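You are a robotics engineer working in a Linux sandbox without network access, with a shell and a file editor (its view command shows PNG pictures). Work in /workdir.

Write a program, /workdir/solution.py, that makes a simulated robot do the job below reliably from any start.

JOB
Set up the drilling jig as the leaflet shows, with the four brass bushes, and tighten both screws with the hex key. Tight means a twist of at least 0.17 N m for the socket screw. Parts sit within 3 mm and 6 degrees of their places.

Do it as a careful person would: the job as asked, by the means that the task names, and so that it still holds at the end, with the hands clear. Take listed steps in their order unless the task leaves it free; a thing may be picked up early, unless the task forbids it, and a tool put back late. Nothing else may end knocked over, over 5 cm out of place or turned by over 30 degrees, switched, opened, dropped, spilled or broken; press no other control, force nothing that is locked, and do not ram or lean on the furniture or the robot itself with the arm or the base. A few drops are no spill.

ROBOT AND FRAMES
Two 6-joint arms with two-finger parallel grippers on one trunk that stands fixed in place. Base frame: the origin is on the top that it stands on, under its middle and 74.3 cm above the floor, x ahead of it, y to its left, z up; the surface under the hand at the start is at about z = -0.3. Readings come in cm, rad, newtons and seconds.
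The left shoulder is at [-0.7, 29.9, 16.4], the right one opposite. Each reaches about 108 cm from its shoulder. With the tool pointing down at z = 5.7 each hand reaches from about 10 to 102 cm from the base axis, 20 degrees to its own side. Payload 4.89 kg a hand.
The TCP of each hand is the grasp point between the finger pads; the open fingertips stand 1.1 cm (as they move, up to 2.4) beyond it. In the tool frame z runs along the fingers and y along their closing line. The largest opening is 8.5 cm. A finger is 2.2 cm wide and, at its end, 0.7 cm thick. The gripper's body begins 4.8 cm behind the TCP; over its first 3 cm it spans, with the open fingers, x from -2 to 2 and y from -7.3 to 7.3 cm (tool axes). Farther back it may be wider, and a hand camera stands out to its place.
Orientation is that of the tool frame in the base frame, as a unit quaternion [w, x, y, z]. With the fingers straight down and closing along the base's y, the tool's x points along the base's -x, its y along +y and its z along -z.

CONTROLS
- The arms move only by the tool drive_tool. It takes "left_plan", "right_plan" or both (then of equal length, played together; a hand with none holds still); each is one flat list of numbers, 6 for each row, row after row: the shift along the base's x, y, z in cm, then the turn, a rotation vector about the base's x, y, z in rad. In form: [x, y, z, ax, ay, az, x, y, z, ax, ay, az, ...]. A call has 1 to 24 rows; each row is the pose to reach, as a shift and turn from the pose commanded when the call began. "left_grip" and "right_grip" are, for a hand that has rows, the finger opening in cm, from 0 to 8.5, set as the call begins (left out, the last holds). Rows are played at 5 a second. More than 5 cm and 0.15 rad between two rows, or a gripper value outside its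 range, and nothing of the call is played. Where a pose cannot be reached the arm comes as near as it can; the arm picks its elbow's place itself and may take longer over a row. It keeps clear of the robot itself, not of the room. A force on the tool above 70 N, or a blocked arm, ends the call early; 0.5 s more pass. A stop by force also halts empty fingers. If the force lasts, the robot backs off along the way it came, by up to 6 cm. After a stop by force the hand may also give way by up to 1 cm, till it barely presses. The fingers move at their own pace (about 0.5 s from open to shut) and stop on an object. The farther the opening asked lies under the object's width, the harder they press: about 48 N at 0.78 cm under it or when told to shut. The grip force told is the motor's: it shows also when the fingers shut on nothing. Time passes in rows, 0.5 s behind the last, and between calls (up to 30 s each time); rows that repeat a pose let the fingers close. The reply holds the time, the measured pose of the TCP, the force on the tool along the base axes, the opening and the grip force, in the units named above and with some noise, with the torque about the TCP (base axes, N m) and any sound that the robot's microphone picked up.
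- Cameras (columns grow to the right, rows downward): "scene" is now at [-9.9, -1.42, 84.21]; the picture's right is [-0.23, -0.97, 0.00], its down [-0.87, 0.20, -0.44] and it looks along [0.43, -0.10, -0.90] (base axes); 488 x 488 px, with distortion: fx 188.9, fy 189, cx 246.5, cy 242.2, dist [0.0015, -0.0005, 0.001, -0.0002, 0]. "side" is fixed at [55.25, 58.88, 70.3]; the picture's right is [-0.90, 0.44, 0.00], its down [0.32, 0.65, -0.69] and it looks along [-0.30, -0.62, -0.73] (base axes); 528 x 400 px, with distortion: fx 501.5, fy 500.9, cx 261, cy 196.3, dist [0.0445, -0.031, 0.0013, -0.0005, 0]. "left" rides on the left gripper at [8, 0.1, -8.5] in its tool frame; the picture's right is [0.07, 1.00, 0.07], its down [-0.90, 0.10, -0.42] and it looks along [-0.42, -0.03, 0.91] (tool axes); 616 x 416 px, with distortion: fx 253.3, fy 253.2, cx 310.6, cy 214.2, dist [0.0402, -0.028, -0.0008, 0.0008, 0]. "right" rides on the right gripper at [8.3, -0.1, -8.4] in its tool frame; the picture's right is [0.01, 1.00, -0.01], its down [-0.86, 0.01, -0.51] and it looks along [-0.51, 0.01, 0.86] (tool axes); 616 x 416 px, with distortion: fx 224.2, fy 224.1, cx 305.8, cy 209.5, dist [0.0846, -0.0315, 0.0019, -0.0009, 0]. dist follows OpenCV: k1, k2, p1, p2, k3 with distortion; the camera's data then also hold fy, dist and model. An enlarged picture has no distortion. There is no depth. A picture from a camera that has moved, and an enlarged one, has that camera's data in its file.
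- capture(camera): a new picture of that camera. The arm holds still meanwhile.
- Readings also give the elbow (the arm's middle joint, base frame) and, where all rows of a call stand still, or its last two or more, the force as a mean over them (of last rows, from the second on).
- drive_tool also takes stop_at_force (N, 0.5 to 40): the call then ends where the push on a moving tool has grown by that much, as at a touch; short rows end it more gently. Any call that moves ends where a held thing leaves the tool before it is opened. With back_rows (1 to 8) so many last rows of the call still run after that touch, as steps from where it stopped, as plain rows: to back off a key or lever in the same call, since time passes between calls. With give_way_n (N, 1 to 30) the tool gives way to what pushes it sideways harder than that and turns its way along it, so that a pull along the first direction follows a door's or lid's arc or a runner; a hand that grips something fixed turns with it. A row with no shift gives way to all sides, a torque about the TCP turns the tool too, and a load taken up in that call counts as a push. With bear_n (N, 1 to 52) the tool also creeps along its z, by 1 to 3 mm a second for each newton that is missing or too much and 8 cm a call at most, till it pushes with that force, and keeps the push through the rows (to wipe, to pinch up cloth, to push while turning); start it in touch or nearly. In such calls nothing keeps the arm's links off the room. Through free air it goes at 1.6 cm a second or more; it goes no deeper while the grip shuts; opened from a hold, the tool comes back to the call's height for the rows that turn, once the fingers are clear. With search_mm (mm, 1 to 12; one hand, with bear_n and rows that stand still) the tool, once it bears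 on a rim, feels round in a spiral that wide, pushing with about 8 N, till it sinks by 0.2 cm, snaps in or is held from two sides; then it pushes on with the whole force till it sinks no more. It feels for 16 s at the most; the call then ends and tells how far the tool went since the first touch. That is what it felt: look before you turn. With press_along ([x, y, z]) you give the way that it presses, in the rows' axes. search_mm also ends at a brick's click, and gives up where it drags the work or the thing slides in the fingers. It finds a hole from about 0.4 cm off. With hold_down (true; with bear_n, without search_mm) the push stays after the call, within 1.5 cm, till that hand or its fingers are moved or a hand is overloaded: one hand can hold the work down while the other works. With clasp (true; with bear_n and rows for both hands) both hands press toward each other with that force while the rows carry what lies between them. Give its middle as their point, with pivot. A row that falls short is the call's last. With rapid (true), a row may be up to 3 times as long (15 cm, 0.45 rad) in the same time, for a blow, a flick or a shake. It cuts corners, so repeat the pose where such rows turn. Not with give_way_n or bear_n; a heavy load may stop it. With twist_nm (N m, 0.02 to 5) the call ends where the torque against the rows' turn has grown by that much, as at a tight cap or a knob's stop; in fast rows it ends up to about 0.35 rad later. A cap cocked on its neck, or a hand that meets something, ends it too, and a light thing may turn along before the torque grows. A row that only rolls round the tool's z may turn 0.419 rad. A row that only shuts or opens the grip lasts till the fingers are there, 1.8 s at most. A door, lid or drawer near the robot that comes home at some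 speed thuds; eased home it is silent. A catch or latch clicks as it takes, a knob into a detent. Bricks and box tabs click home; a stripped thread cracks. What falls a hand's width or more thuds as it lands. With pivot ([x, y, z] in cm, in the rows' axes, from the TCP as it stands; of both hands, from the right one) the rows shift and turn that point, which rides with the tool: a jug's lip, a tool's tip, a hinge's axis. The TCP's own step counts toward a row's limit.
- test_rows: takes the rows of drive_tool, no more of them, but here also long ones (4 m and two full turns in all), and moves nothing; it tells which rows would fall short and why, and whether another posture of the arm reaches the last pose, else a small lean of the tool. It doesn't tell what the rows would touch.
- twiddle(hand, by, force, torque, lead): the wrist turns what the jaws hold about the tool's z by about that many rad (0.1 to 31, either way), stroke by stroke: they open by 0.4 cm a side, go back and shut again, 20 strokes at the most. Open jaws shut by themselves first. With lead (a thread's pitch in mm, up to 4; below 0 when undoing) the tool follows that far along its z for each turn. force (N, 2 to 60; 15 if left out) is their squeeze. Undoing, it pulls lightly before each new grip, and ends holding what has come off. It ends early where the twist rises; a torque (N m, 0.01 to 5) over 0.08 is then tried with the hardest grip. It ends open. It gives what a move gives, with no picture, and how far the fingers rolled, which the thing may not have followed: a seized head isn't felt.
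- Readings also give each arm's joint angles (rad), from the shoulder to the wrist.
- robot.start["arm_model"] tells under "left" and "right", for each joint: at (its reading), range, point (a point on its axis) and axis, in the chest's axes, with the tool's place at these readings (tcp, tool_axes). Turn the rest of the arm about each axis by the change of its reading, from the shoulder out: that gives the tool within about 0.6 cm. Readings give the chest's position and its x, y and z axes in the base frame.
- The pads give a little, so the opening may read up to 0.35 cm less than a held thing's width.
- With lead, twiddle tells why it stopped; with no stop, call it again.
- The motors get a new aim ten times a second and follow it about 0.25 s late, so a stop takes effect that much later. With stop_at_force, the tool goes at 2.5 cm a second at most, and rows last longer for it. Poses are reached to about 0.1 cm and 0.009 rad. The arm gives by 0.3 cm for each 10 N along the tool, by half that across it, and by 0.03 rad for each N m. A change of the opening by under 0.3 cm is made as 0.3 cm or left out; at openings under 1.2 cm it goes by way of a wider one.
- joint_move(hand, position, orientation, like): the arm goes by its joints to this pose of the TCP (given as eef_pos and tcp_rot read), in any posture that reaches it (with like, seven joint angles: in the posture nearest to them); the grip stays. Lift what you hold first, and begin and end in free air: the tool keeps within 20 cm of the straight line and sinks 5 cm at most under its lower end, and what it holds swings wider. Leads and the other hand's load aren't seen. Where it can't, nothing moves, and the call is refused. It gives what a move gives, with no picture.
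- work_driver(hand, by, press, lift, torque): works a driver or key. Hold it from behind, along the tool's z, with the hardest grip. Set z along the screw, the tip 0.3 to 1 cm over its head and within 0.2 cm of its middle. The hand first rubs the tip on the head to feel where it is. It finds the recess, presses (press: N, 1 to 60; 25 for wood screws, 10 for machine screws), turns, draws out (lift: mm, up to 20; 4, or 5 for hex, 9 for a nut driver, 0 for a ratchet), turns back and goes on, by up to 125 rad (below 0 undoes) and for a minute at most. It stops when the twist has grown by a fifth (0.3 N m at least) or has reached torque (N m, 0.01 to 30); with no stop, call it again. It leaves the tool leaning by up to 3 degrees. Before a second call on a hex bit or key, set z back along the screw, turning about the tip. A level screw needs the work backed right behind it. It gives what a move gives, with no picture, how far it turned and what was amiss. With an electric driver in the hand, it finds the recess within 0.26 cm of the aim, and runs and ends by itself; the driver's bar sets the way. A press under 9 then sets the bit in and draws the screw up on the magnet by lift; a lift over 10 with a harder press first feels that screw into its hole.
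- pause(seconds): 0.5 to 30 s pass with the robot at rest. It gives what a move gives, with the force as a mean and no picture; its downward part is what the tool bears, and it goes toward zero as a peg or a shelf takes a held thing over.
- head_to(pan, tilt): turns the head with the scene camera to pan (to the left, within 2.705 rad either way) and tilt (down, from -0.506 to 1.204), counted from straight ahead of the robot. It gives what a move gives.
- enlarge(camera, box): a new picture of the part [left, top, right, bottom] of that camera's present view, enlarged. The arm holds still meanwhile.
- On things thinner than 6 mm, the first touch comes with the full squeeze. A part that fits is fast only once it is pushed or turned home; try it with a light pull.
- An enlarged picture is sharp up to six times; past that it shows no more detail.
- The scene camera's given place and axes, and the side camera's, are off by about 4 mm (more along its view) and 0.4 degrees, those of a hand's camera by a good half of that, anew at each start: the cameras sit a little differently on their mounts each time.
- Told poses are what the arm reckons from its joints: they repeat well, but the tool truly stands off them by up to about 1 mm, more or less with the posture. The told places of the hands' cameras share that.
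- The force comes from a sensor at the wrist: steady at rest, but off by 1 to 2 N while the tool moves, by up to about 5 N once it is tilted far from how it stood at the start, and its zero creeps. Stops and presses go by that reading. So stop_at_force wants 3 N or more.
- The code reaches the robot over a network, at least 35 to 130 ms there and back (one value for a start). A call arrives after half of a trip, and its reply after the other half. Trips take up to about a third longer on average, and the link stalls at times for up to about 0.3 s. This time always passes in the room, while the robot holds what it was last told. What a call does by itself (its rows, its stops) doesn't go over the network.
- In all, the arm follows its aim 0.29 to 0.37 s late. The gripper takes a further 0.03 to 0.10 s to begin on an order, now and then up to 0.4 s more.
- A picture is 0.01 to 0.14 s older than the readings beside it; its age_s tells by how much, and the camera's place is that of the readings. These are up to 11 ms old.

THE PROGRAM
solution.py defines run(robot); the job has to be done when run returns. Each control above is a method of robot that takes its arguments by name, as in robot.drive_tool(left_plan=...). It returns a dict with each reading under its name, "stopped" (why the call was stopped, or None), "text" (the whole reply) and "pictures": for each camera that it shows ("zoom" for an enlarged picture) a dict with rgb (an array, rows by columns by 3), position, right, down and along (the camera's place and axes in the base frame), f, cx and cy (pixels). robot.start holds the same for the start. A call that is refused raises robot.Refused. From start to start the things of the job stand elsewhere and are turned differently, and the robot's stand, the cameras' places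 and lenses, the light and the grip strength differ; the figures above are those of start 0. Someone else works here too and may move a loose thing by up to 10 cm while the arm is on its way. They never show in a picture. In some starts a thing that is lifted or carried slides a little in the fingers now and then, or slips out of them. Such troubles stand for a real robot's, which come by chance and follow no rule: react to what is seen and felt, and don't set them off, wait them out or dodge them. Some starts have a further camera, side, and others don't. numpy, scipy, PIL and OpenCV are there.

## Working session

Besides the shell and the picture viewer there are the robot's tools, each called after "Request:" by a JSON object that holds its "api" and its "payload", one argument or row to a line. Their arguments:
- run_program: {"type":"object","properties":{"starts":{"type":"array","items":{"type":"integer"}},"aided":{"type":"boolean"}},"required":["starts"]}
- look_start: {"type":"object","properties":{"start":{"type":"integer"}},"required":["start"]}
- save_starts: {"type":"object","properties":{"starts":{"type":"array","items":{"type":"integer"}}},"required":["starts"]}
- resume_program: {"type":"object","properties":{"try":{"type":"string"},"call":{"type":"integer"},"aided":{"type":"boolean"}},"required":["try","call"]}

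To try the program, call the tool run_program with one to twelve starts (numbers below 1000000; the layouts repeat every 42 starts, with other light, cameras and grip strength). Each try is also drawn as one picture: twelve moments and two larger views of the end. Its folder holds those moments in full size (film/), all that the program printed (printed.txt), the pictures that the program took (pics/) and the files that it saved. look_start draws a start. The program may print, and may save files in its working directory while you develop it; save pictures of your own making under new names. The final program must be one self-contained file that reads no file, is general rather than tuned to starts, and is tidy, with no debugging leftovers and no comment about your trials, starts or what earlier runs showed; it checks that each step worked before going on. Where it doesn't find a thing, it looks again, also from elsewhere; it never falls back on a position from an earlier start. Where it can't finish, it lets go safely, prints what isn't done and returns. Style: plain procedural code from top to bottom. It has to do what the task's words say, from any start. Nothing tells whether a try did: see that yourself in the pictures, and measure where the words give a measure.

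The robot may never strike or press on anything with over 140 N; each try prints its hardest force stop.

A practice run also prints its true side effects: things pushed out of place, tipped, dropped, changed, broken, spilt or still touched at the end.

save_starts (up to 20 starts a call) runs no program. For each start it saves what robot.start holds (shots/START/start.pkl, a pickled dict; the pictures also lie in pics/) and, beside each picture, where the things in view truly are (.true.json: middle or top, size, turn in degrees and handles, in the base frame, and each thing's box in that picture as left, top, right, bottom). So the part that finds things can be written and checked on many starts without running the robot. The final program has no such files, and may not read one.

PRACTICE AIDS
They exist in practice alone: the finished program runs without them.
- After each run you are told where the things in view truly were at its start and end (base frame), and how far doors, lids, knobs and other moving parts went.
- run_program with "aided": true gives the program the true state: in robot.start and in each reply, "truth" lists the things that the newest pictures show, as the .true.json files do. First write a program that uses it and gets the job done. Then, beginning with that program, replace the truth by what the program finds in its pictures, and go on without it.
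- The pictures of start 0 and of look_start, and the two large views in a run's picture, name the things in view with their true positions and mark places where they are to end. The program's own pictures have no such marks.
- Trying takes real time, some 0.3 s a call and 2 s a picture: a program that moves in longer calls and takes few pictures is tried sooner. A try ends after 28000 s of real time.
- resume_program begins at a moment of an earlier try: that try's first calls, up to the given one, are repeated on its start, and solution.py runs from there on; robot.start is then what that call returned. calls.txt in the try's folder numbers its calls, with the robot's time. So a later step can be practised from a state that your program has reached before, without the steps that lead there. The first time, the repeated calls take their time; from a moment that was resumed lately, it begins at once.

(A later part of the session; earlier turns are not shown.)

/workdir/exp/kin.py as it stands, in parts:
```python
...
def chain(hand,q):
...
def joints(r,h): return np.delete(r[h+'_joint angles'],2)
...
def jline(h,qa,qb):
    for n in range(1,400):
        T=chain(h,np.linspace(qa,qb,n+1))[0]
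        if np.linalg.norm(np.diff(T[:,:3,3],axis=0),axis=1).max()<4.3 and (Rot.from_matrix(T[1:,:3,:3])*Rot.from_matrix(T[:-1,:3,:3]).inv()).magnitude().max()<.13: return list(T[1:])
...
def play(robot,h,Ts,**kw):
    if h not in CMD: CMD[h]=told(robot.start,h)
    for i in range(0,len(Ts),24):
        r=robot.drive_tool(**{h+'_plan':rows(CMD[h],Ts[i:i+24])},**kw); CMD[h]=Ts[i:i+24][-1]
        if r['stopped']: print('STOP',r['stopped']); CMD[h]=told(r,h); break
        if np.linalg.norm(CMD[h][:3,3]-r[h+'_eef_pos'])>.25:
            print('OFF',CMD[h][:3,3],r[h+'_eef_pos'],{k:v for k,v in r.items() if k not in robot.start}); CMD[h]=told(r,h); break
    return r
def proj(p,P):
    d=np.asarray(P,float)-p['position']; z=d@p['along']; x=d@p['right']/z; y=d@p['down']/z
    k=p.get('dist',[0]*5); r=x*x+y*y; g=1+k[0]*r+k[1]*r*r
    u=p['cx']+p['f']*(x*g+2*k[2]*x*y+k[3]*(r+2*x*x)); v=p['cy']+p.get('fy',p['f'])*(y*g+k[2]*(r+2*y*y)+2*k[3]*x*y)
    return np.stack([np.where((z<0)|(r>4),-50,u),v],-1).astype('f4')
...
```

View /workdir/pics/a.png

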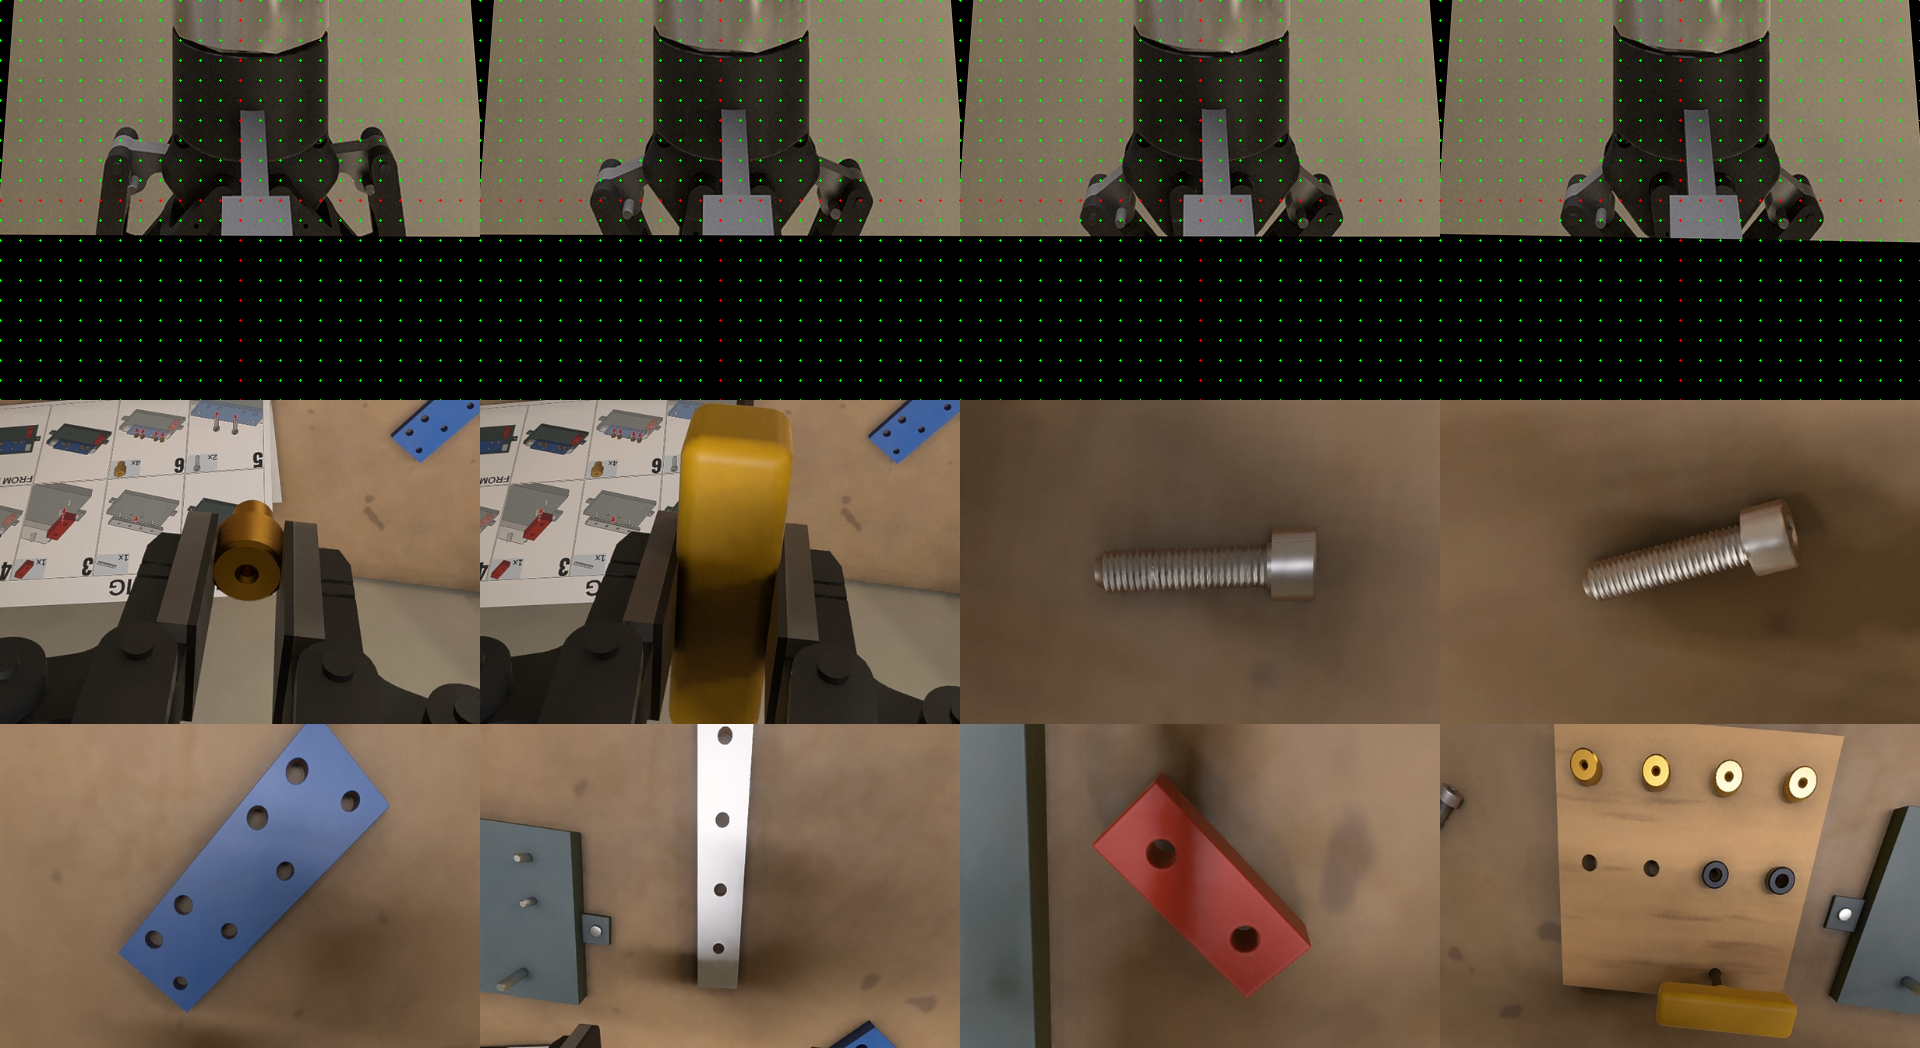

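```bash
cd /workdir
cat > t.py <<'E'
exec(open('exp/kin.py').read())
d=pickle.load(open('runs/011_start0/close.pkl','rb'))
S=.992
def rect(p,o,yaw,w,h,k,ex=None,ey=None):
    a=np.radians(yaw)
    if ex is None: ex=np.array([np.cos(a),np.sin(a),0]); ey=np.array([np.sin(a),-np.cos(a),0])
    U,V=np.meshgrid(np.arange(-w*k/2,w*k/2)/k,np.arange(-h*k/2,h*k/2)/k)
    P=np.array(o)+S*(U[...,None]*ex+V[...,None]*ey)
    im=cv2.remap(p['rgb'][:,:,::-1].copy(),proj(p,P),None,cv2.INTER_CUBIC)
    for x in range(-int(w/2),int(w/2)+1):
        for y in range(-int(h/2),int(h/2)+1): cv2.circle(im,(int((x+w/2)*k),int((y+h/2)*k)),1,(0,255,0) if x and y else (0,0,255),-1)
    return im
o=np.zeros((1040,1800,3),np.uint8)
def put(im,x,y): o[y:y+im.shape[0],x:x+im.shape[1]]=im
put(rect(d['jig'][0],[30,-9,1.2],-90,30,16,32),0,0)
put(rect(d['holder'][0],[27.2,-33.9,3.7],-91,18,18,28),960,0)
put(rect(d['plate'][2],[44.1,23.1,.9],-39,18,7,40),0,520)
put(rect(d['fence'][1],[24.1,11.6,1.1],-176,22,5,40),0,810)
put(rect(d['stop'][0],[18.5,-8.2,1.3],-136,4,7,40),720,520)
put(rect(d['screw'][0],[10.4,-21.5,.2],-83,6,3,100),900,520)
put(cv2.resize(d['holder'][1]['rgb'][:,:,::-1],None,fx=.52,fy=.52),1470,0)
put(cv2.resize(d['holder'][2]['rgb'][:,:,::-1],None,fx=.52,fy=.52),1470,250)
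put(cv2.resize(cv2.imread('runs/011_start0/film.png')[600:,620:],None,fx=.5,fy=.5),900,830)
cv2.imwrite('pics/a.png',o)
E
python3 t.py
```

```text
(no output)
```

View /workdir/pics/a.png

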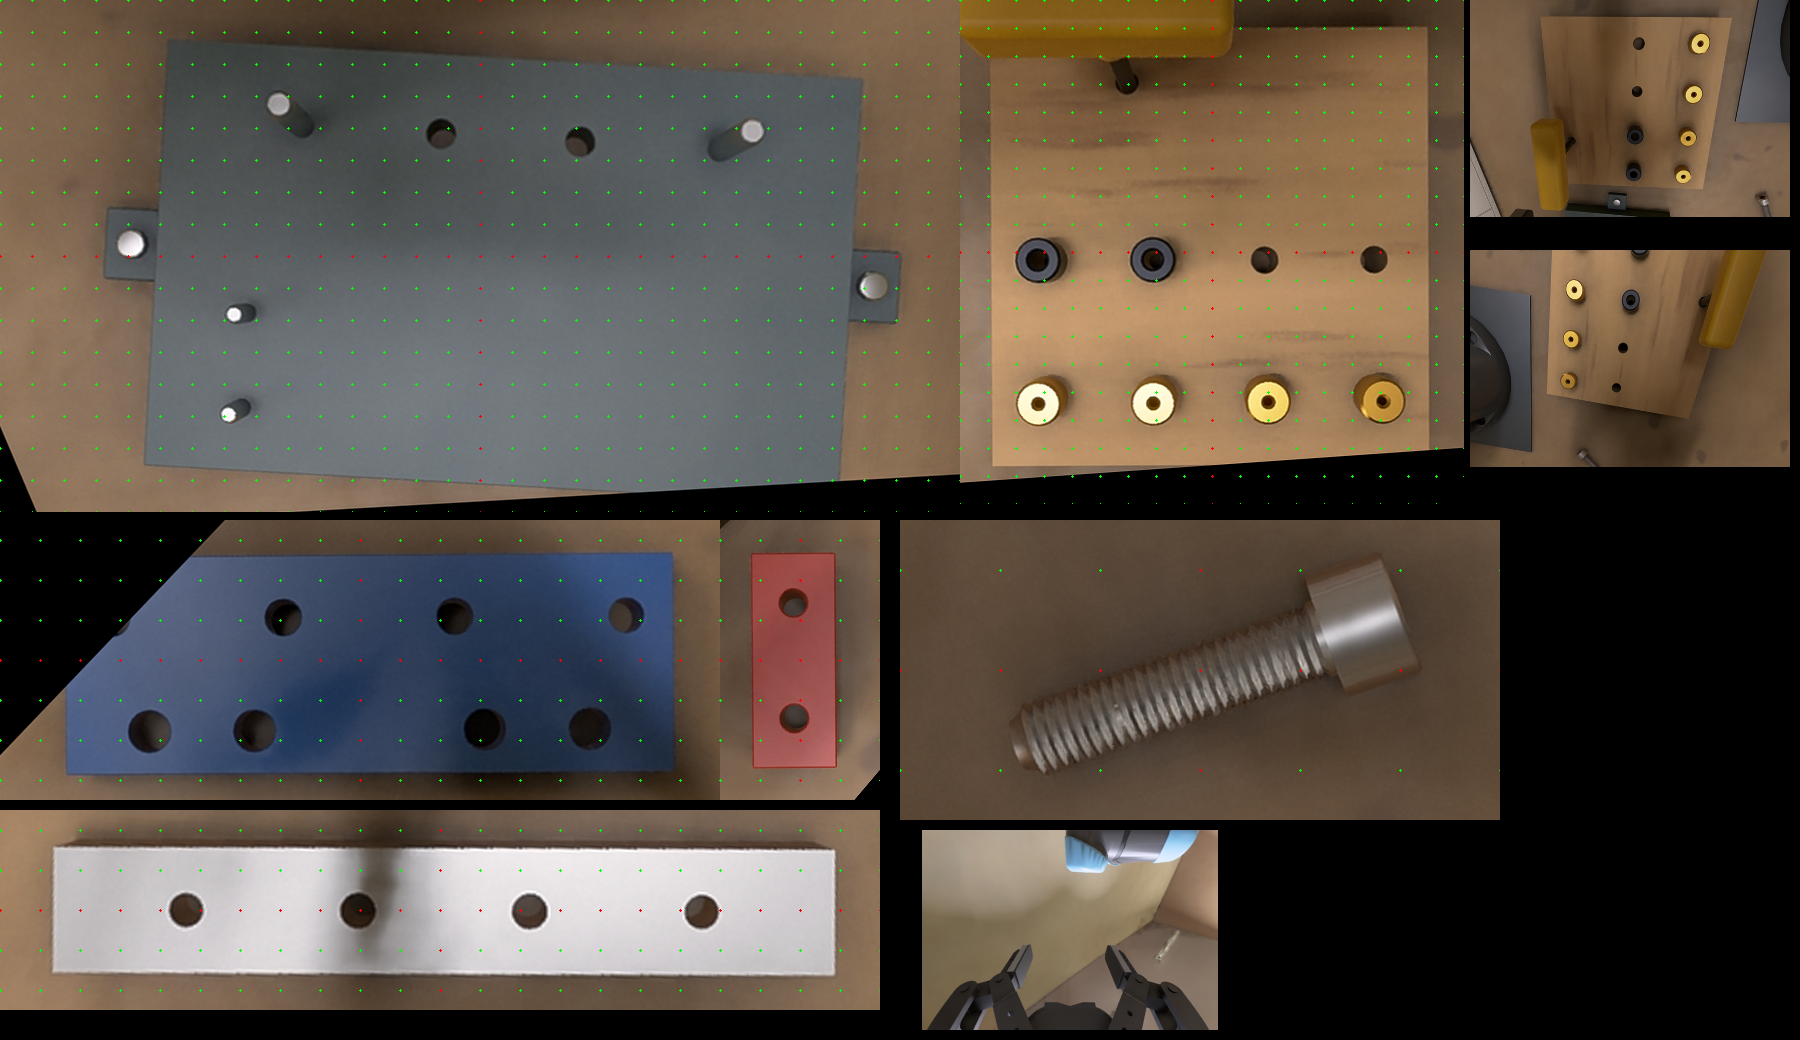

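```bash
cd /workdir
python3 - <<'E'
import cv2,glob,numpy as np
f=sorted(glob.glob('runs/008_start2/film/*.png'))
ims=[cv2.imread(x) for x in f[:8]]; print(ims[0].shape)
H=ims[0].shape[0]
ims=[cv2.resize(i[int(H*.18):int(H*.62),int(H*.4):int(H*.84)],(380,380),interpolation=cv2.INTER_CUBIC) for i in ims]
cv2.imwrite('pics/a.png',np.vstack([np.hstack(ims[:4]),np.hstack(ims[4:])]))
E
sed -n 1,46p runs/008_start2/calls.txt | grep -v pause | tr '\n' ';'
```

```text
(400, 640, 3)
1 5.7 s drive_tool;2 8.3 s drive_tool;3 12.5 s drive_tool;4 12.5 s capture;5 12.6 s test_rows;6 12.7 s test_rows;7 12.8 s test_rows;8 12.9 s test_rows;9 16.2 s drive_tool;12 20.0 s drive_tool;15 24.5 s drive_tool;18 27.5 s drive_tool;21 30.6 s drive_tool;24 35.7 s drive_tool;25 37.0 s joint_move;27 40.5 s joint_move;28 43.3 s joint_move;29 45.8 s joint_move;30 50.6 s joint_move;31 50.7 s capture;32 52.0 s drive_tool;33 56.5 s joint_move;34 58.1 s joint_move;35 60.5 s joint_move;36 60.5 s test_rows;37 60.6 s test_rows;38 60.7 s test_rows;39 60.8 s test_rows;40 60.9 s test_rows;41 60.9 s test_rows;42 61.0 s test_rows;43 61.1 s test_rows;44 61.2 s test_rows;45 61.2 s test_rows;46 61.3 s test_rows;
```

View /workdir/pics/a.png

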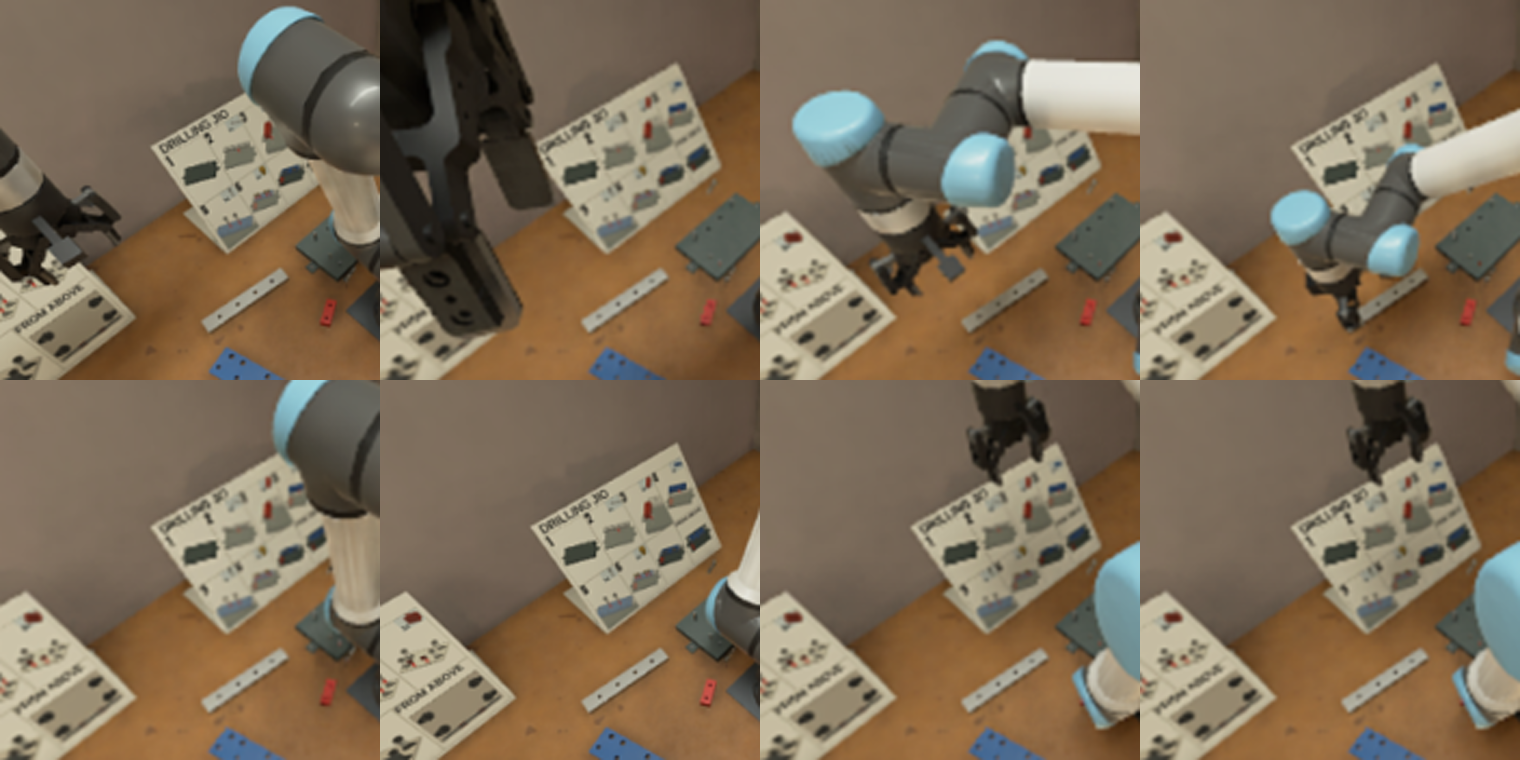

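```bash
cd /workdir; python3 - <<'E'
import cv2,glob,numpy as np
f=sorted(glob.glob('runs/008_start2/film/*.png'))
ims=[cv2.imread(x) for x in f[:7]+f[-1:]]
ims=[cv2.resize(i[120:240,310:470],None,fx=1.7,fy=1.7,interpolation=cv2.INTER_CUBIC) for i in ims]
cv2.imwrite('pics/a.png',np.vstack([np.hstack(ims[:4]),np.hstack(ims[4:])]))
E
```

```text
(no output)
```

View /workdir/pics/a.png

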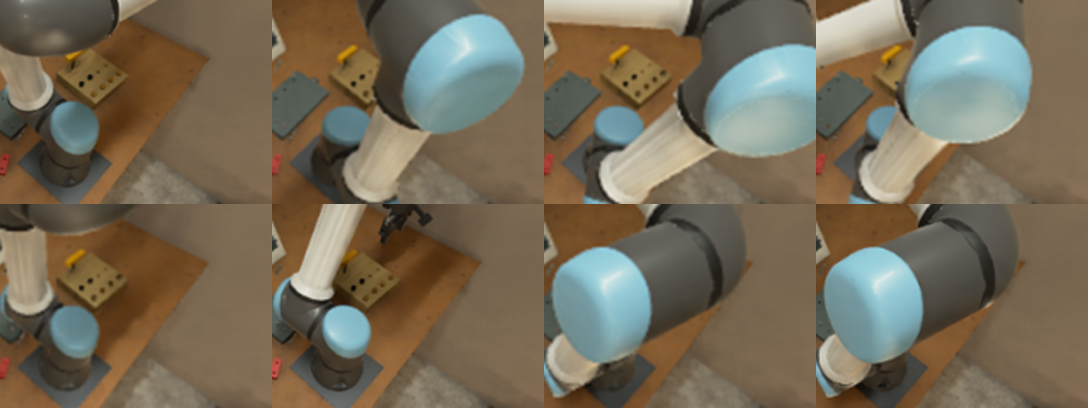

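```bash
cd /workdir; cat > exp/e4.py <<'E'
def run(robot):
    def say(c): print([(t['name'],t['centre'],t['yaw'],t['tilt']) for t in c['truth'] if t['name'] in ('hex key','bush holder')])
    say(robot.start)
    for c in ('scene','side'): say(robot.capture(camera=c))
    h='right'; play(robot,h,jline(h,joints(robot.start,h),np.array([.9,0,1.2,1.2,1.57,0])))
    say(robot.capture(camera='scene'))
    robot.pause(seconds=30); say(robot.capture(camera='scene'))
    robot.pause(seconds=30); say(robot.capture(camera='scene'))
E
cat exp/kin.py exp/e4.py > solution.py
```

```text
(no output)
```

Request:
{"api": "resume_program", "payload": {
  "try": "008_start2",
  "call": 35,
  "aided": true
}}

```text
start 2: the program ran to its end; ended at 126 s after 8 calls; force stops 0; side effects: jig key was pushed out of place; picture: runs/012_start2/film.png
truly, at the start (base frame, cm): jig fence middle [34.3, -18.4, 0.4], turned -96.0 degrees; side stop middle [18.2, -29.1, 0.5], turned -150.0 degrees; bush plate middle [19.7, -7.7, 0.3], turned 16.0 degrees; brass bush middle [13.3, -65.1, 4.0], turned 1.0 degrees; brass bush middle [13.0, -69.3, 4.0], turned -48.0 degrees; brass bush middle [12.7, -73.6, 4.0], turned 49.0 degrees; brass bush middle [12.4, -77.8, 4.0], turned -102.0 degrees; socket screw middle [21.7, -40.0, 0.2], turned -147.0 degrees; socket screw middle [44.8, -56.8, 0.2], turned 109.0 degrees; hex key middle [25.3, -69.2, 6.0], turned -94.0 degrees; black bush middle [18.3, -69.7, 4.0], turned -94.0 degrees; bush holder middle [18.7, -71.9, 1.8], turned -94.0 degrees; black bush middle [18.6, -65.5, 4.0], turned -94.0 degrees; cabinet leg middle [32.3, 14.0, 5.0], turned -88.0 degrees; cabinet leg middle [23.8, 13.7, 5.0], turned -88.0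 degrees; cabinet leg middle [32.0, 22.5, 5.0], turned -88.0 degrees
truly, at the end (base frame, cm): jig fence middle [34.3, -18.4, 0.4], turned -96.0 degrees; side stop middle [18.2, -29.1, 0.5], turned -150.0 degrees; bush plate middle [19.7, -7.7, 0.3], turned 16.0 degrees; socket screw middle [21.7, -40.0, 0.2], turned -147.0 degrees; socket screw middle [44.8, -56.8, 0.2], turned 109.0 degrees; cabinet leg middle [23.8, 13.7, 5.0], turned -88.0 degrees; cabinet leg middle [32.3, 14.0, 5.0], turned -88.0 degrees
[]
[]
[]
[]
[]
[]
```

```bash
cd /workdir; cat > exp/e4.py <<'E'
def run(robot):
    def say(c): print([(t['name'],t['centre'],t['yaw'],t['tilt']) for t in c['truth'] if t['name'] in ('hex key','bush holder')])
    h='right'; play(robot,h,jline(h,joints(robot.start,h),np.array([-1.5,-.3,1.6,1.3,1.57,0])))
    say(robot.capture(camera='scene'))
    for qa,qb in (([-1.557,0.496,1.539,-1.108,-1.571,1.583],[-1.555,-0.028,2.096,2.066,1.573,0.016]),):
        for T in chain(h,np.linspace(qa,qb,9))[0]: print(T[:3,3].round(),(T@[9,0,-9,1]).round())
E
cat exp/kin.py exp/e4.py > solution.py
```

```text
(no output)
```

Request:
{"api": "resume_program", "payload": {
  "try": "008_start2",
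  "call": 35,
  "aided": true
}}

```text
start 2: the program ran to its end; ended at 64 s after 2 calls; force stops 0; side effects: jig key was pushed out of place; picture: runs/013_start2/film.png
truly, at the start (base frame, cm): jig fence middle [34.3, -18.4, 0.4], turned -96.0 degrees; side stop middle [18.2, -29.1, 0.5], turned -150.0 degrees; bush plate middle [19.7, -7.7, 0.3], turned 16.0 degrees; brass bush middle [13.3, -65.1, 4.0], turned 1.0 degrees; brass bush middle [13.0, -69.3, 4.0], turned -48.0 degrees; brass bush middle [12.7, -73.6, 4.0], turned 49.0 degrees; brass bush middle [12.4, -77.8, 4.0], turned -102.0 degrees; socket screw middle [21.7, -40.0, 0.2], turned -147.0 degrees; socket screw middle [44.8, -56.8, 0.2], turned 109.0 degrees; hex key middle [25.3, -69.2, 6.0], turned -94.0 degrees; black bush middle [18.3, -69.7, 4.0], turned -94.0 degrees; bush holder middle [18.7, -71.9, 1.8], turned -94.0 degrees; black bush middle [18.6, -65.5, 4.0], turned -94.0 degrees; cabinet leg middle [32.3, 14.0, 5.0], turned -88.0 degrees; cabinet leg middle [23.8, 13.7, 5.0], turned -88.0 degrees; cabinet leg middle [32.0, 22.5, 5.0], turned -88.0 degrees
truly, at the end (base frame, cm): jig fence middle [34.3, -18.4, 0.4], turned -96.0 degrees; side stop middle [18.2, -29.1, 0.5], turned -150.0 degrees; bush plate middle [19.7, -7.7, 0.3], turned 16.0 degrees; brass bush middle [13.3, -65.1, 4.0], turned 1.0 degrees; brass bush middle [13.0, -69.3, 4.0], turned -48.0 degrees; brass bush middle [12.7, -73.6, 4.0], turned 49.0 degrees; brass bush middle [12.4, -77.8, 4.0], turned -102.0 degrees; socket screw middle [21.7, -40.0, 0.2], turned -147.0 degrees; socket screw middle [44.8, -56.8, 0.2], turned 109.0 degrees; hex key middle [25.3, -69.4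, 6.0], turned -127.0 degrees; black bush middle [18.3, -69.7, 4.0], turned -94.0 degrees; black bush middle [18.6, -65.5, 4.0], turned -94.0 degrees; bush holder middle [18.7, -71.9, 1.8], turned -94.0 degrees
[('hex key', [25.3, -69.4, 6.0], -127.0, 4), ('bush holder', [18.7, -71.9, 1.8], -94.0, 0)]
[ 20. -87.  12.] [ 11. -87.  21.   1.]
[ 29. -94.  13.] [ 18. -93.  18.   1.]
[ 37. -97.  19.] [ 25. -99.  22.   1.]
[ 43. -94.  26.] [ 31. -99.  29.   1.]
[ 44. -86.  30.] [ 35. -93.  36.   1.]
[ 42. -78.  27.] [ 36. -83.  37.   1.]
[ 37. -75.  21.] [ 33. -76.  33.   1.]
[ 29. -78.  16.] [ 27. -74.  28.   1.]
[ 20. -85.  16.] [ 20. -76.  25.   1.]
```

```bash
mkdir -p /workdir/src && cd /workdir
cat > src/a_geometry.py <<'E'
"""Sets up the drilling jig: fence, side stop, bush plate, two screws (tightened), four brass bushes.

Lengths are in cm and angles in rad; poses are 4 x 4 matrices in the base frame. Things are found by
matching the edges of small solid models to the pictures, and the same models keep the arms clear.
"""
import itertools
from collections import namedtuple
from types import SimpleNamespace

import cv2
import numpy as np
from numpy.linalg import inv, norm
from scipy.spatial.transform import Rotation

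X, Y, UP = np.eye(3)
HANDS = ("left", "right")


# ---------------------------------------------------------------- poses and solids

def pose(position=(0, 0, 0), turn=(0, 0, 0)):
    T = np.eye(4)
    T[:3, :3] = cv2.Rodrigues(np.array(turn, float))[0]
    T[:3, 3] = position
    return T


def spin(angle):
    return pose(turn=angle * UP)


def raised(T, height):
    return pose(height * UP) @ T


def apply(T, points):
    return np.asarray(points, float) @ T[:3, :3].T + T[:3, 3]


def unit(v):
    return v / np.maximum(norm(v, axis=-1, keepdims=True), 1e-9)


def step_between(A, B):
    """The shift and the rotation vector, in base axes, that take pose A to pose B."""
    return np.r_[B[:3, 3] - A[:3, 3], Rotation.from_matrix(B[:3, :3] @ A[:3, :3].T).as_rotvec()]


def stepped(A, step):
    B = pose(turn=step[3:]) @ A
    B[:3, 3] = A[:3, 3] + step[:3]
    return B


# A box, or a cylinder along its z, grown on all sides by pad.
Solid = namedtuple("Solid", "T half round pad")


def box(centre, size, turn=(0, 0, 0)):
    return Solid(pose(centre, turn), np.array(size) / 2, False, 0.0)


def peg(x, y, low, high, width):
    return Solid(pose((x, y, (low + high) / 2)), np.array([width, width, high - low]) / 2, True, 0.0)


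def capsule(a, b, radius):
    a, b = np.array(a, float), np.array(b, float)
    along = unit(b - a)
    T = pose((a + b) / 2, unit(np.cross(UP, along)) * np.arccos(np.clip(along[2], -1, 1)))
    return Solid(T, norm(b - a) / 2 * UP, True, radius)


def distance(solid, points):
    p = np.abs((points - solid.T[:3, 3]) @ solid.T[:3, :3])
    x, y, z = p[..., 0], p[..., 1], p[..., 2] - solid.half[2]
    x, y = (np.hypot(x, y) - solid.half[0], -99.0) if solid.round else (x - solid.half[0], y - solid.half[1])
    outside = np.sqrt(np.maximum(x, 0) ** 2 + np.maximum(y, 0) ** 2 + np.maximum(z, 0) ** 2)
    return outside + np.minimum(np.maximum(np.maximum(x, y), z), 0) - solid.pad


def hidden(points, eye, solids, grow=0.0):
    """Tells for each point whether a solid stands between it and the eye."""
    out = np.zeros(len(points), bool)
    for solid in solids:
        half = solid.half + solid.pad + grow
        e = (eye - solid.T[:3, 3]) @ solid.T[:3, :3]
        d = (points - eye) @ solid.T[:3, :3] + 1e-9
        first, second = (-half - e) / d, (half - e) / d
        enter, leave = np.minimum(first, second).max(1), np.maximum(first, second).min(1)
        if solid.round:
            a, b = (d[:, :2] ** 2).sum(1), d[:, :2] @ e[:2]
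            root = np.sqrt(np.maximum(b * b - a * (e[:2] @ e[:2] - half[0] ** 2), 0))
            enter, leave = np.maximum(enter, (-b - root) / a), np.minimum(leave, (root - b) / a)
        out |= np.maximum(enter, 0) < np.minimum(leave, 1)
    return out


E
cat > src/b_shapes.py <<'E'
# ---------------------------------------------------------------- the things, at their nominal size

# holes: (x, y, z, width) of each rim. turns: how often the look repeats in one turn about the vertical.
Shape = namedtuple("Shape", "solids holes turns")

PIN_X, SCREW_X, PIN_Y, JIG_TOP = 6.6, 2.2, 4.3, 0.75
STOP_PLACE = (-8.1, -3.4)
PLATE_PIN_Y = 1.2
PLATE_SEATS = [(x, -1.7) for x in (-2.95, 2.95, -5.65, 5.65)]
HOLDER_SEATS = [(x, y) for y in (-5.3, -0.3) for x in (-6, -2, 2, 6)]
KEY_SEAT = (-3.0, 6.0)
ROW = [(-PIN_X, 0.88), (-SCREW_X, 0.92), (SCREW_X, 0.92), (PIN_X, 0.88)]
SHAPES = {
    "jig": Shape([box((0, 0, 0), (22, 13.4, 2 * JIG_TOP))]
                 + [peg(x, PIN_Y, JIG_TOP, JIG_TOP + 3.0, 0.8) for x in (-PIN_X, PIN_X)]
                 + [peg(STOP_PLACE[0], STOP_PLACE[1] + y, JIG_TOP, JIG_TOP + 1.4, 0.6) for y in (-1.5, 1.5)],
                 [(x, PIN_Y, JIG_TOP, 0.92) for x in (-SCREW_X, SCREW_X)], 1),
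    "fence": Shape([box((0, 0, 0), (20, 3.2, 1.4))], [(x, 0, 0.7, d) for x, d in ROW], 2),
    "stop": Shape([box((0, 0, 0), (2.2, 5.6, 1.6))], [(0, y, 0.8, 0.76) for y in (-1.5, 1.5)], 2),
    "plate": Shape([box((0, 0, 0), (15.6, 5.6, 1.2))],
                   [(x, PLATE_PIN_Y, 0.6, d) for x, d in ROW] + [(x, y, 0.6, 1.08) for x, y in PLATE_SEATS], 1),
    "screw": Shape([peg(0, 0, 1.3, 2.1, 1.3), peg(0, 0, -2.1, 1.3, 0.74)], [], 1),
    "bush": Shape([peg(0, 0, -0.05, 1.15, 1.6), peg(0, 0, -1.15, -0.05, 1.0)], [(0, 0, 1.15, 0.5)], 1),
    "key": Shape([box((0, 0, 4.6), (7.1, 1.9, 1.9)), peg(0, 0, -5.6, 3.6, 0.64)], [], 1),
    "holder": Shape([box((0, 0, 0), (16, 16, 4))], [(x, y, 2, 1.05) for x, y in HOLDER_SEATS] + [(*KEY_SEAT, 2, 0.85)], 1),
    "leaflet": Shape([box((0, -2.8, 12.6), (40, 0.1, 28.3), (-0.47, 0, 0)), box((0, 6, 9), (40, 6, 18))], [], 1),
}


def new_thing(kind, T, scale):
    return SimpleNamespace(kind=kind, T=T, scale=scale, seat=None)


def solids_of(thing):
    out = []
    for solid in SHAPES[thing.kind].solids:
        T = solid.T.copy()
        T[:3, 3] *= thing.scale
        out.append(solid._replace(T=thing.T @ T, half=solid.half * thing.scale))
    return out


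def outline(thing, eye, spacing):
    """Points and directions, in the thing's own frame at nominal size, along the edges that the eye sees."""
    shape = SHAPES[thing.kind]
    eye = apply(inv(thing.T), eye) / thing.scale
    points, directions = [], []

    def edge(a, b):
        count = int(np.clip(norm(b - a) / spacing, 2, 40))
        points.append(np.linspace(a, b, count + 2)[1:-1])
        directions.append(np.tile(unit(b - a), (count, 1)))

    def rim(centre, radius):
        a = np.linspace(0, 2 * np.pi, int(np.clip(2 * np.pi * radius / spacing, 12, 32)), endpoint=False)
        ring = np.c_[np.cos(a), np.sin(a), 0 * a]
        points.append(centre + radius * ring)
        directions.append(np.cross(UP, ring))

    for solid in shape.solids:
        centre, half = solid.T[:3, 3], solid.half
        if solid.round:
            rim(centre - half * UP, half[0])
            rim(centre + half * UP, half[0])
            to_eye = (eye - centre) * [1, 1, 0]
            sine = min(half[0] / max(norm(to_eye), 1e-6), 1)
            for side in (-1, 1):
                out = half[0] * (sine * unit(to_eye) + side * np.sqrt(1 - sine ** 2) * np.cross(UP, unit(to_eye)))
                edge(centre + out - half * UP, centre + out + half * UP)
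        else:
            for axis, a, b in itertools.product(range(3), (-1, 1), (-1, 1)):
                edge(*apply(solid.T, np.roll([[-1, a, b], [1, a, b]], axis, 1) * half))
    for *centre, width in shape.holes:
        rim(np.array(centre), width / 2)
    points, directions = np.vstack(points), np.vstack(directions)
    keep = ~hidden(points, eye, shape.solids, -0.004)
    keep &= norm(np.cross(directions, unit(points - eye)), axis=1) > 0.3
    return points[keep], directions[keep]


E
cat > src/c_vision.py <<'E'
# ---------------------------------------------------------------- pictures

def camera_pose(picture):
    T = pose(picture["position"])
    T[:3, :3] = Rotation.from_matrix(np.c_[picture["right"], picture["down"], picture["along"]]).as_matrix()
    return T


def new_view(picture, correction=np.eye(4), screens=()):
    """A picture with its camera's pose, its colour gradients and the parts of the robot that may hide things."""
    T = camera_pose(picture) @ correction
    tone = cv2.GaussianBlur(np.log(picture["rgb"].astype("f4") + 40), (0, 0), 0.9)
    slopes = [cv2.Sobel(tone, -1, *order, scale=1 / 8) for order in ((1, 0), (0, 1))]
    grain = float(np.median(norm(slopes[0], axis=2)))
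    return SimpleNamespace(lens=picture, rgb=picture["rgb"], tone=tone, slopes=slopes, faint=0.004 + 2 * grain,
                           T=T, eye=T[:3, 3], screens=list(screens))


def project(lens, T, points):
    p = (np.asarray(points, float) - T[:3, 3]) @ T[:3, :3]
    depth = np.maximum(p[..., 2], 1e-3)
    x, y = p[..., 0] / depth, p[..., 1] / depth
    k1, k2, p1, p2, _ = lens.get("dist", np.zeros(5))
    r = np.minimum(x * x + y * y, 3)
    gain = 1 + k1 * r + k2 * r * r
    u = lens["cx"] + lens["f"] * (x * gain + 2 * p1 * x * y + p2 * (r + 2 * x * x))
    v = lens["cy"] + lens.get("fy", lens["f"]) * (y * gain + p1 * (r + 2 * y * y) + 2 * p2 * x * y)
    return np.clip(np.stack([u, v], -1), -1e4, 1e4)


def sample(image, pixels):
    flat = pixels.reshape(-1, pixels.shape[-2], 2).astype("f4")
    return cv2.remap(image, flat, None, cv2.INTER_LINEAR, borderMode=cv2.BORDER_REPLICATE).reshape(pixels.shape[:-1] + image.shape[2:])


def in_frame(lens, pixels):
    return np.all((pixels > 3) & (pixels < np.array(lens["rgb"].shape[1::-1]) - 4), -1)


def in_sight(view, points, screens=(), grow=0.0):
    return in_frame(view.lens, project(view.lens, view.T, points)) & ~hidden(points, view.eye, view.screens + list(screens), grow)


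def pixel_size(view, point):
    return max((point - view.eye) @ view.T[:3, 2], 5) / view.lens["f"]


def nearest_edges(view, pixels, normals, reach):
    """For each pixel, how far along its normal the likeliest edge lies, and how clear it is (0 to 1)."""
    offsets = np.arange(-np.ceil(reach) - 1, np.ceil(reach) + 1.1, 0.5)
    along = pixels[:, None] + offsets[:, None] * normals[:, None]
    gx, gy = (sample(slope, along) for slope in view.slopes)
    nx, ny = normals[:, 0, None, None], normals[:, 1, None, None]
    across, askew = norm(gx * nx + gy * ny, axis=2), norm(gx * ny - gy * nx, axis=2)
    middle, before, after = across[:, 2:-2], across[:, :-4], across[:, 4:]
    peak = (middle >= across[:, 1:-3]) & (middle >= across[:, 3:-1]) & (middle > view.faint) & (middle > 1.3 * askew[:, 2:-2])
    strength = peak * middle / (middle + 2 * view.faint)
    best = np.arange(len(pixels)), np.argmax(strength * np.exp(-0.7 * (offsets[2:-2] / reach) ** 2), 1)
    bend = np.maximum(2 * middle[best] - before[best] - after[best], 1e-6)
    return offsets[2:-2][best[1]] + np.clip((after[best] - before[best]) / (2 * bend), -0.5, 0.5), strength[best]


def fit(thing, views, play, screens=(), frame=None, reach=0.35, size_play=0.0, mount_play=0.0):
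    """Moves a model till its edges lie on those of the pictures.

    play: the expected error of the pose, as three shifts and three turns in frame (default: base axes at
    the thing). The result also tells the share of its edges that were found, and, with mount_play, the
    correction for the camera's mount.
    """
    frame = pose(thing.T[:3, 3]) if frame is None else frame
    local = inv(frame) @ thing.T
    spread = np.r_[play, size_play, mount_play * np.array([0.25, 0.25, 0.4, 0.005, 0.005, 0.005])]
    free = np.flatnonzero(spread)
    x = np.zeros(13)

    def state(x):
        d = x * spread
        return frame @ pose(d[:3], d[3:6]) @ local, thing.scale * (1 + d[6]), pose(d[7:10], d[10:])

    def pixels(x, view, points):
        T, scale, mount = state(x)
        return project(view.lens, view.T @ mount, apply(T, points * scale))

    found = new_thing(thing.kind, thing.T, thing.scale)
    found.match, found.seen, found.mount = 0.0, 0.0, np.eye(4)
    for share in (1, 1, 0.6, 0.35, 0.2, 0.1, 0.1):
        slopes, errors, weights, widths, total = [], [], [], [], 0
        for view in views:
            size = pixel_size(view, found.T[:3, 3])
            points, directions = outline(found, view.eye, max(3 * size, 0.08))
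            total += len(points)
            keep = in_sight(view, apply(found.T, points * found.scale), screens)
            if keep.sum() < 8:
                continue
            points, directions = points[keep], directions[keep]
            at = pixels(x, view, points)
            normals = unit(pixels(x, view, points + 0.01 * directions) - at)[:, ::-1] * [1, -1]
            width = max(share * reach / size, 2.5)
            offsets, strength = nearest_edges(view, at, normals, width)
            slopes.append(np.stack([((pixels(x + 0.01 * np.eye(13)[k], view, points) - at) * normals).sum(1) * 100 for k in free], 1))
            errors.append(offsets)
            weights.append(strength)
            widths.append(np.full(len(at), width))
        if not slopes:
            return found
        J, error, weight, width = np.vstack(slopes), *map(np.concatenate, (errors, weights, widths))
        change = np.zeros(len(free))
        for softness in (1, 0.5, 0.3, 0.3):
            w = weight / (1 + ((error - J @ change) / (softness * width)) ** 2) ** 2 / width
            change = np.linalg.solve(J.T @ (w[:, None] * J) + np.eye(len(free)), J.T @ (w * error) - x[free])
        x[free] += change
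        found.T, found.scale, found.mount = state(x)
    found.match = float(np.mean((weight > 0) & (np.abs(error - J @ change) < 1.3)))
    found.seen = len(error) / total
    return found


E
cat > t.py <<'E'
for f in 'a_geometry b_shapes c_vision'.split(): exec(open(f'src/{f}.py').read())
import pickle,time
np.set_printoptions(suppress=True,precision=3,linewidth=200)
d=pickle.load(open('runs/011_start0/close.pkl','rb')); S=.992; Z=-.3
def P(x,y,z,a): return pose((x,y,z),(0,0,np.radians(a)))
init={'plate':P(44.1,23.1,Z+.6*S,-39),'fence':P(24.1,11.6,Z+.7*S,-176),'stop':P(18.5,-8.2,Z+.8*S,-136),'jig':P(29.7,-9.7,Z+.75*S,-93.2),'holder':P(27.2,-33.9,Z+2*S,-91)}
full=dict(SHAPES)
for k in ('plate','holder','fence'):
    SHAPES[k]=full[k]._replace(holes=[]); t=time.time()
    f=fit(new_thing(k,init[k],S),[new_view(p) for p in d[k]],[.5,.5,.001,0,0,.05],reach=.7,size_play=.02,mount_play=1)
    print(k,step_between(init[k],f.T),f.scale,step_between(np.eye(4),f.mount),f.match,f.seen,time.time()-t)
    if k=='plate': C=f.mount
for k in init:
    V=[new_view(p,C) for p in d[k]]
    SHAPES[k]=full[k]._replace(holes=[],solids=full[k].solids[:1])
    f=fit(new_thing(k,init[k],S),V,[.5,.5,.2,0,0,.05],reach=.5,mount_play=.2); print(k,step_between(init[k],f.T),f.match)
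    V=[new_view(p,C@f.mount) for p in d[k]]
    for x,y,z,w in full[k].holes+([(x,PIN_Y,3.75,.62) for x in (-6.6,6.6)]+[(-8.1,y,2.15,.45) for y in (-1.9,-4.9)] if k=='jig' else []):
        SHAPES['h']=Shape([],[(0,0,0,w)],1)
        g=fit(new_thing('h',f.T@pose(np.array([x,y,z])*S),S),V,[.3,.3,.3,0,0,0],size_play=.2,reach=.3)
        print('   ',(x,y,z,w),(inv(f.T)@g.T)[:3,3]/S,round(w*g.scale/S,3),round(g.match,2))
E
python3 t.py
```

```text
plate [ 0.053 -0.054 -0.     0.     0.     0.005] 0.97663195448575 [-0.053 -0.018 -0.23   0.002 -0.001  0.001] 0.9523809523809523 0.9130434782608695 0.08044862747192383
holder [ 0.081  0.029 -0.     0.     0.     0.006] 0.9933135134008353 [-0.06   0.106 -0.597  0.001 -0.001 -0.001] 0.8711340206185567 0.8083333333333333 0.07239484786987305
fence [-0.043 -0.021 -0.     0.     0.    -0.003] 0.993558919925109 [-0.106  0.117 -0.519  0.002  0.001 -0.   ] 0.9921875 0.9230769230769231 0.07157731056213379
plate [ 0.051 -0.015 -0.297  0.     0.     0.005] 0.9322381930184805
    (-6.6, 1.2, 0.6, 0.88) [-6.572  1.163  0.697] 0.901 1.0
    (-2.2, 1.2, 0.6, 0.92) [-2.203  1.194  0.602] 0.94 1.0
    (2.2, 1.2, 0.6, 0.92) [2.195 1.19  0.607] 0.93 1.0
    (6.6, 1.2, 0.6, 0.88) [6.59  1.187 0.62 ] 0.887 1.0
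    (-2.95, -1.7, 0.6, 1.08) [-2.947 -1.712  0.635] 1.087 1.0
    (2.95, -1.7, 0.6, 1.08) [ 2.94  -1.72   0.646] 1.089 0.94
    (-5.65, -1.7, 0.6, 1.08) [-5.635 -1.712  0.657] 1.089 1.0
    (5.65, -1.7, 0.6, 1.08) [ 5.63  -1.713  0.659] 1.074 1.0
fence [-0.036 -0.024 -0.257  0.     0.    -0.005] 0.9921259842519685
    (-6.6, 0, 0.7, 0.88) [-6.599 -0.005  0.68 ] 0.841 1.0
    (-2.2, 0, 0.7, 0.92) [-2.204 -0.005  0.695] 0.877 1.0
    (2.2, 0, 0.7, 0.92) [ 2.188 -0.011  0.675] 0.885 1.0
    (6.6, 0, 0.7, 0.88) [ 6.585 -0.011  0.676] 0.849 1.0
stop [-0.003  0.078 -0.4    0.     0.     0.007] 0.8525252525252526
    (0, -1.5, 0.8, 0.76) [ 0.019 -1.493  0.853] 0.736 0.63
    (0, 1.5, 0.8, 0.76) [-0.014  1.525  0.778] 0.729 0.77
jig [-0.318 -0.063 -0.03   0.     0.    -0.002] 0.9203296703296703
    (-2.2, 4.3, 0.75, 0.92) [-2.2    4.219  0.76 ] 0.912 1.0
    (2.2, 4.3, 0.75, 0.92) [2.195 4.22  0.74 ] 0.922 1.0
    (-6.6, 4.3, 3.75, 0.62) [-6.578  4.224  3.719] 0.599 1.0
    (6.6, 4.3, 3.75, 0.62) [6.585 4.211 3.723] 0.598 0.92
    (-8.1, -1.9, 2.15, 0.45) [-7.979 -1.762  2.117] 0.402 1.0
    (-8.1, -4.9, 2.15, 0.45) [-7.983 -4.755  2.106] 0.405 1.0
holder [ 0.086  0.028 -0.307  0.     0.     0.004] 0.8737623762376238
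    (-6, -5.3, 2, 1.05) [-5.953 -5.386  2.001] 1.352 0.43
    (-2, -5.3, 2, 1.05) [-1.93  -5.344  2.026] 1.317 0.44
    (2, -5.3, 2, 1.05) [ 1.931 -5.349  1.988] 1.289 0.53
    (6, -5.3, 2, 1.05) [ 5.89  -5.369  2.029] 1.284 0.45
    (-6, -0.3, 2, 1.05) [-6.117 -0.32   2.092] 1.249 0.54
    (-2, -0.3, 2, 1.05) [-2.108 -0.307  2.019] 1.148 0.64
    (2, -0.3, 2, 1.05) [ 2.009 -0.502  1.957] 0.977 1.0
    (6, -0.3, 2, 1.05) [ 6.013 -0.499  2.   ] 0.98 1.0
    (-3.0, 6.0, 2, 0.85) [-3.008  6.025  1.988] 0.871 0.74
```

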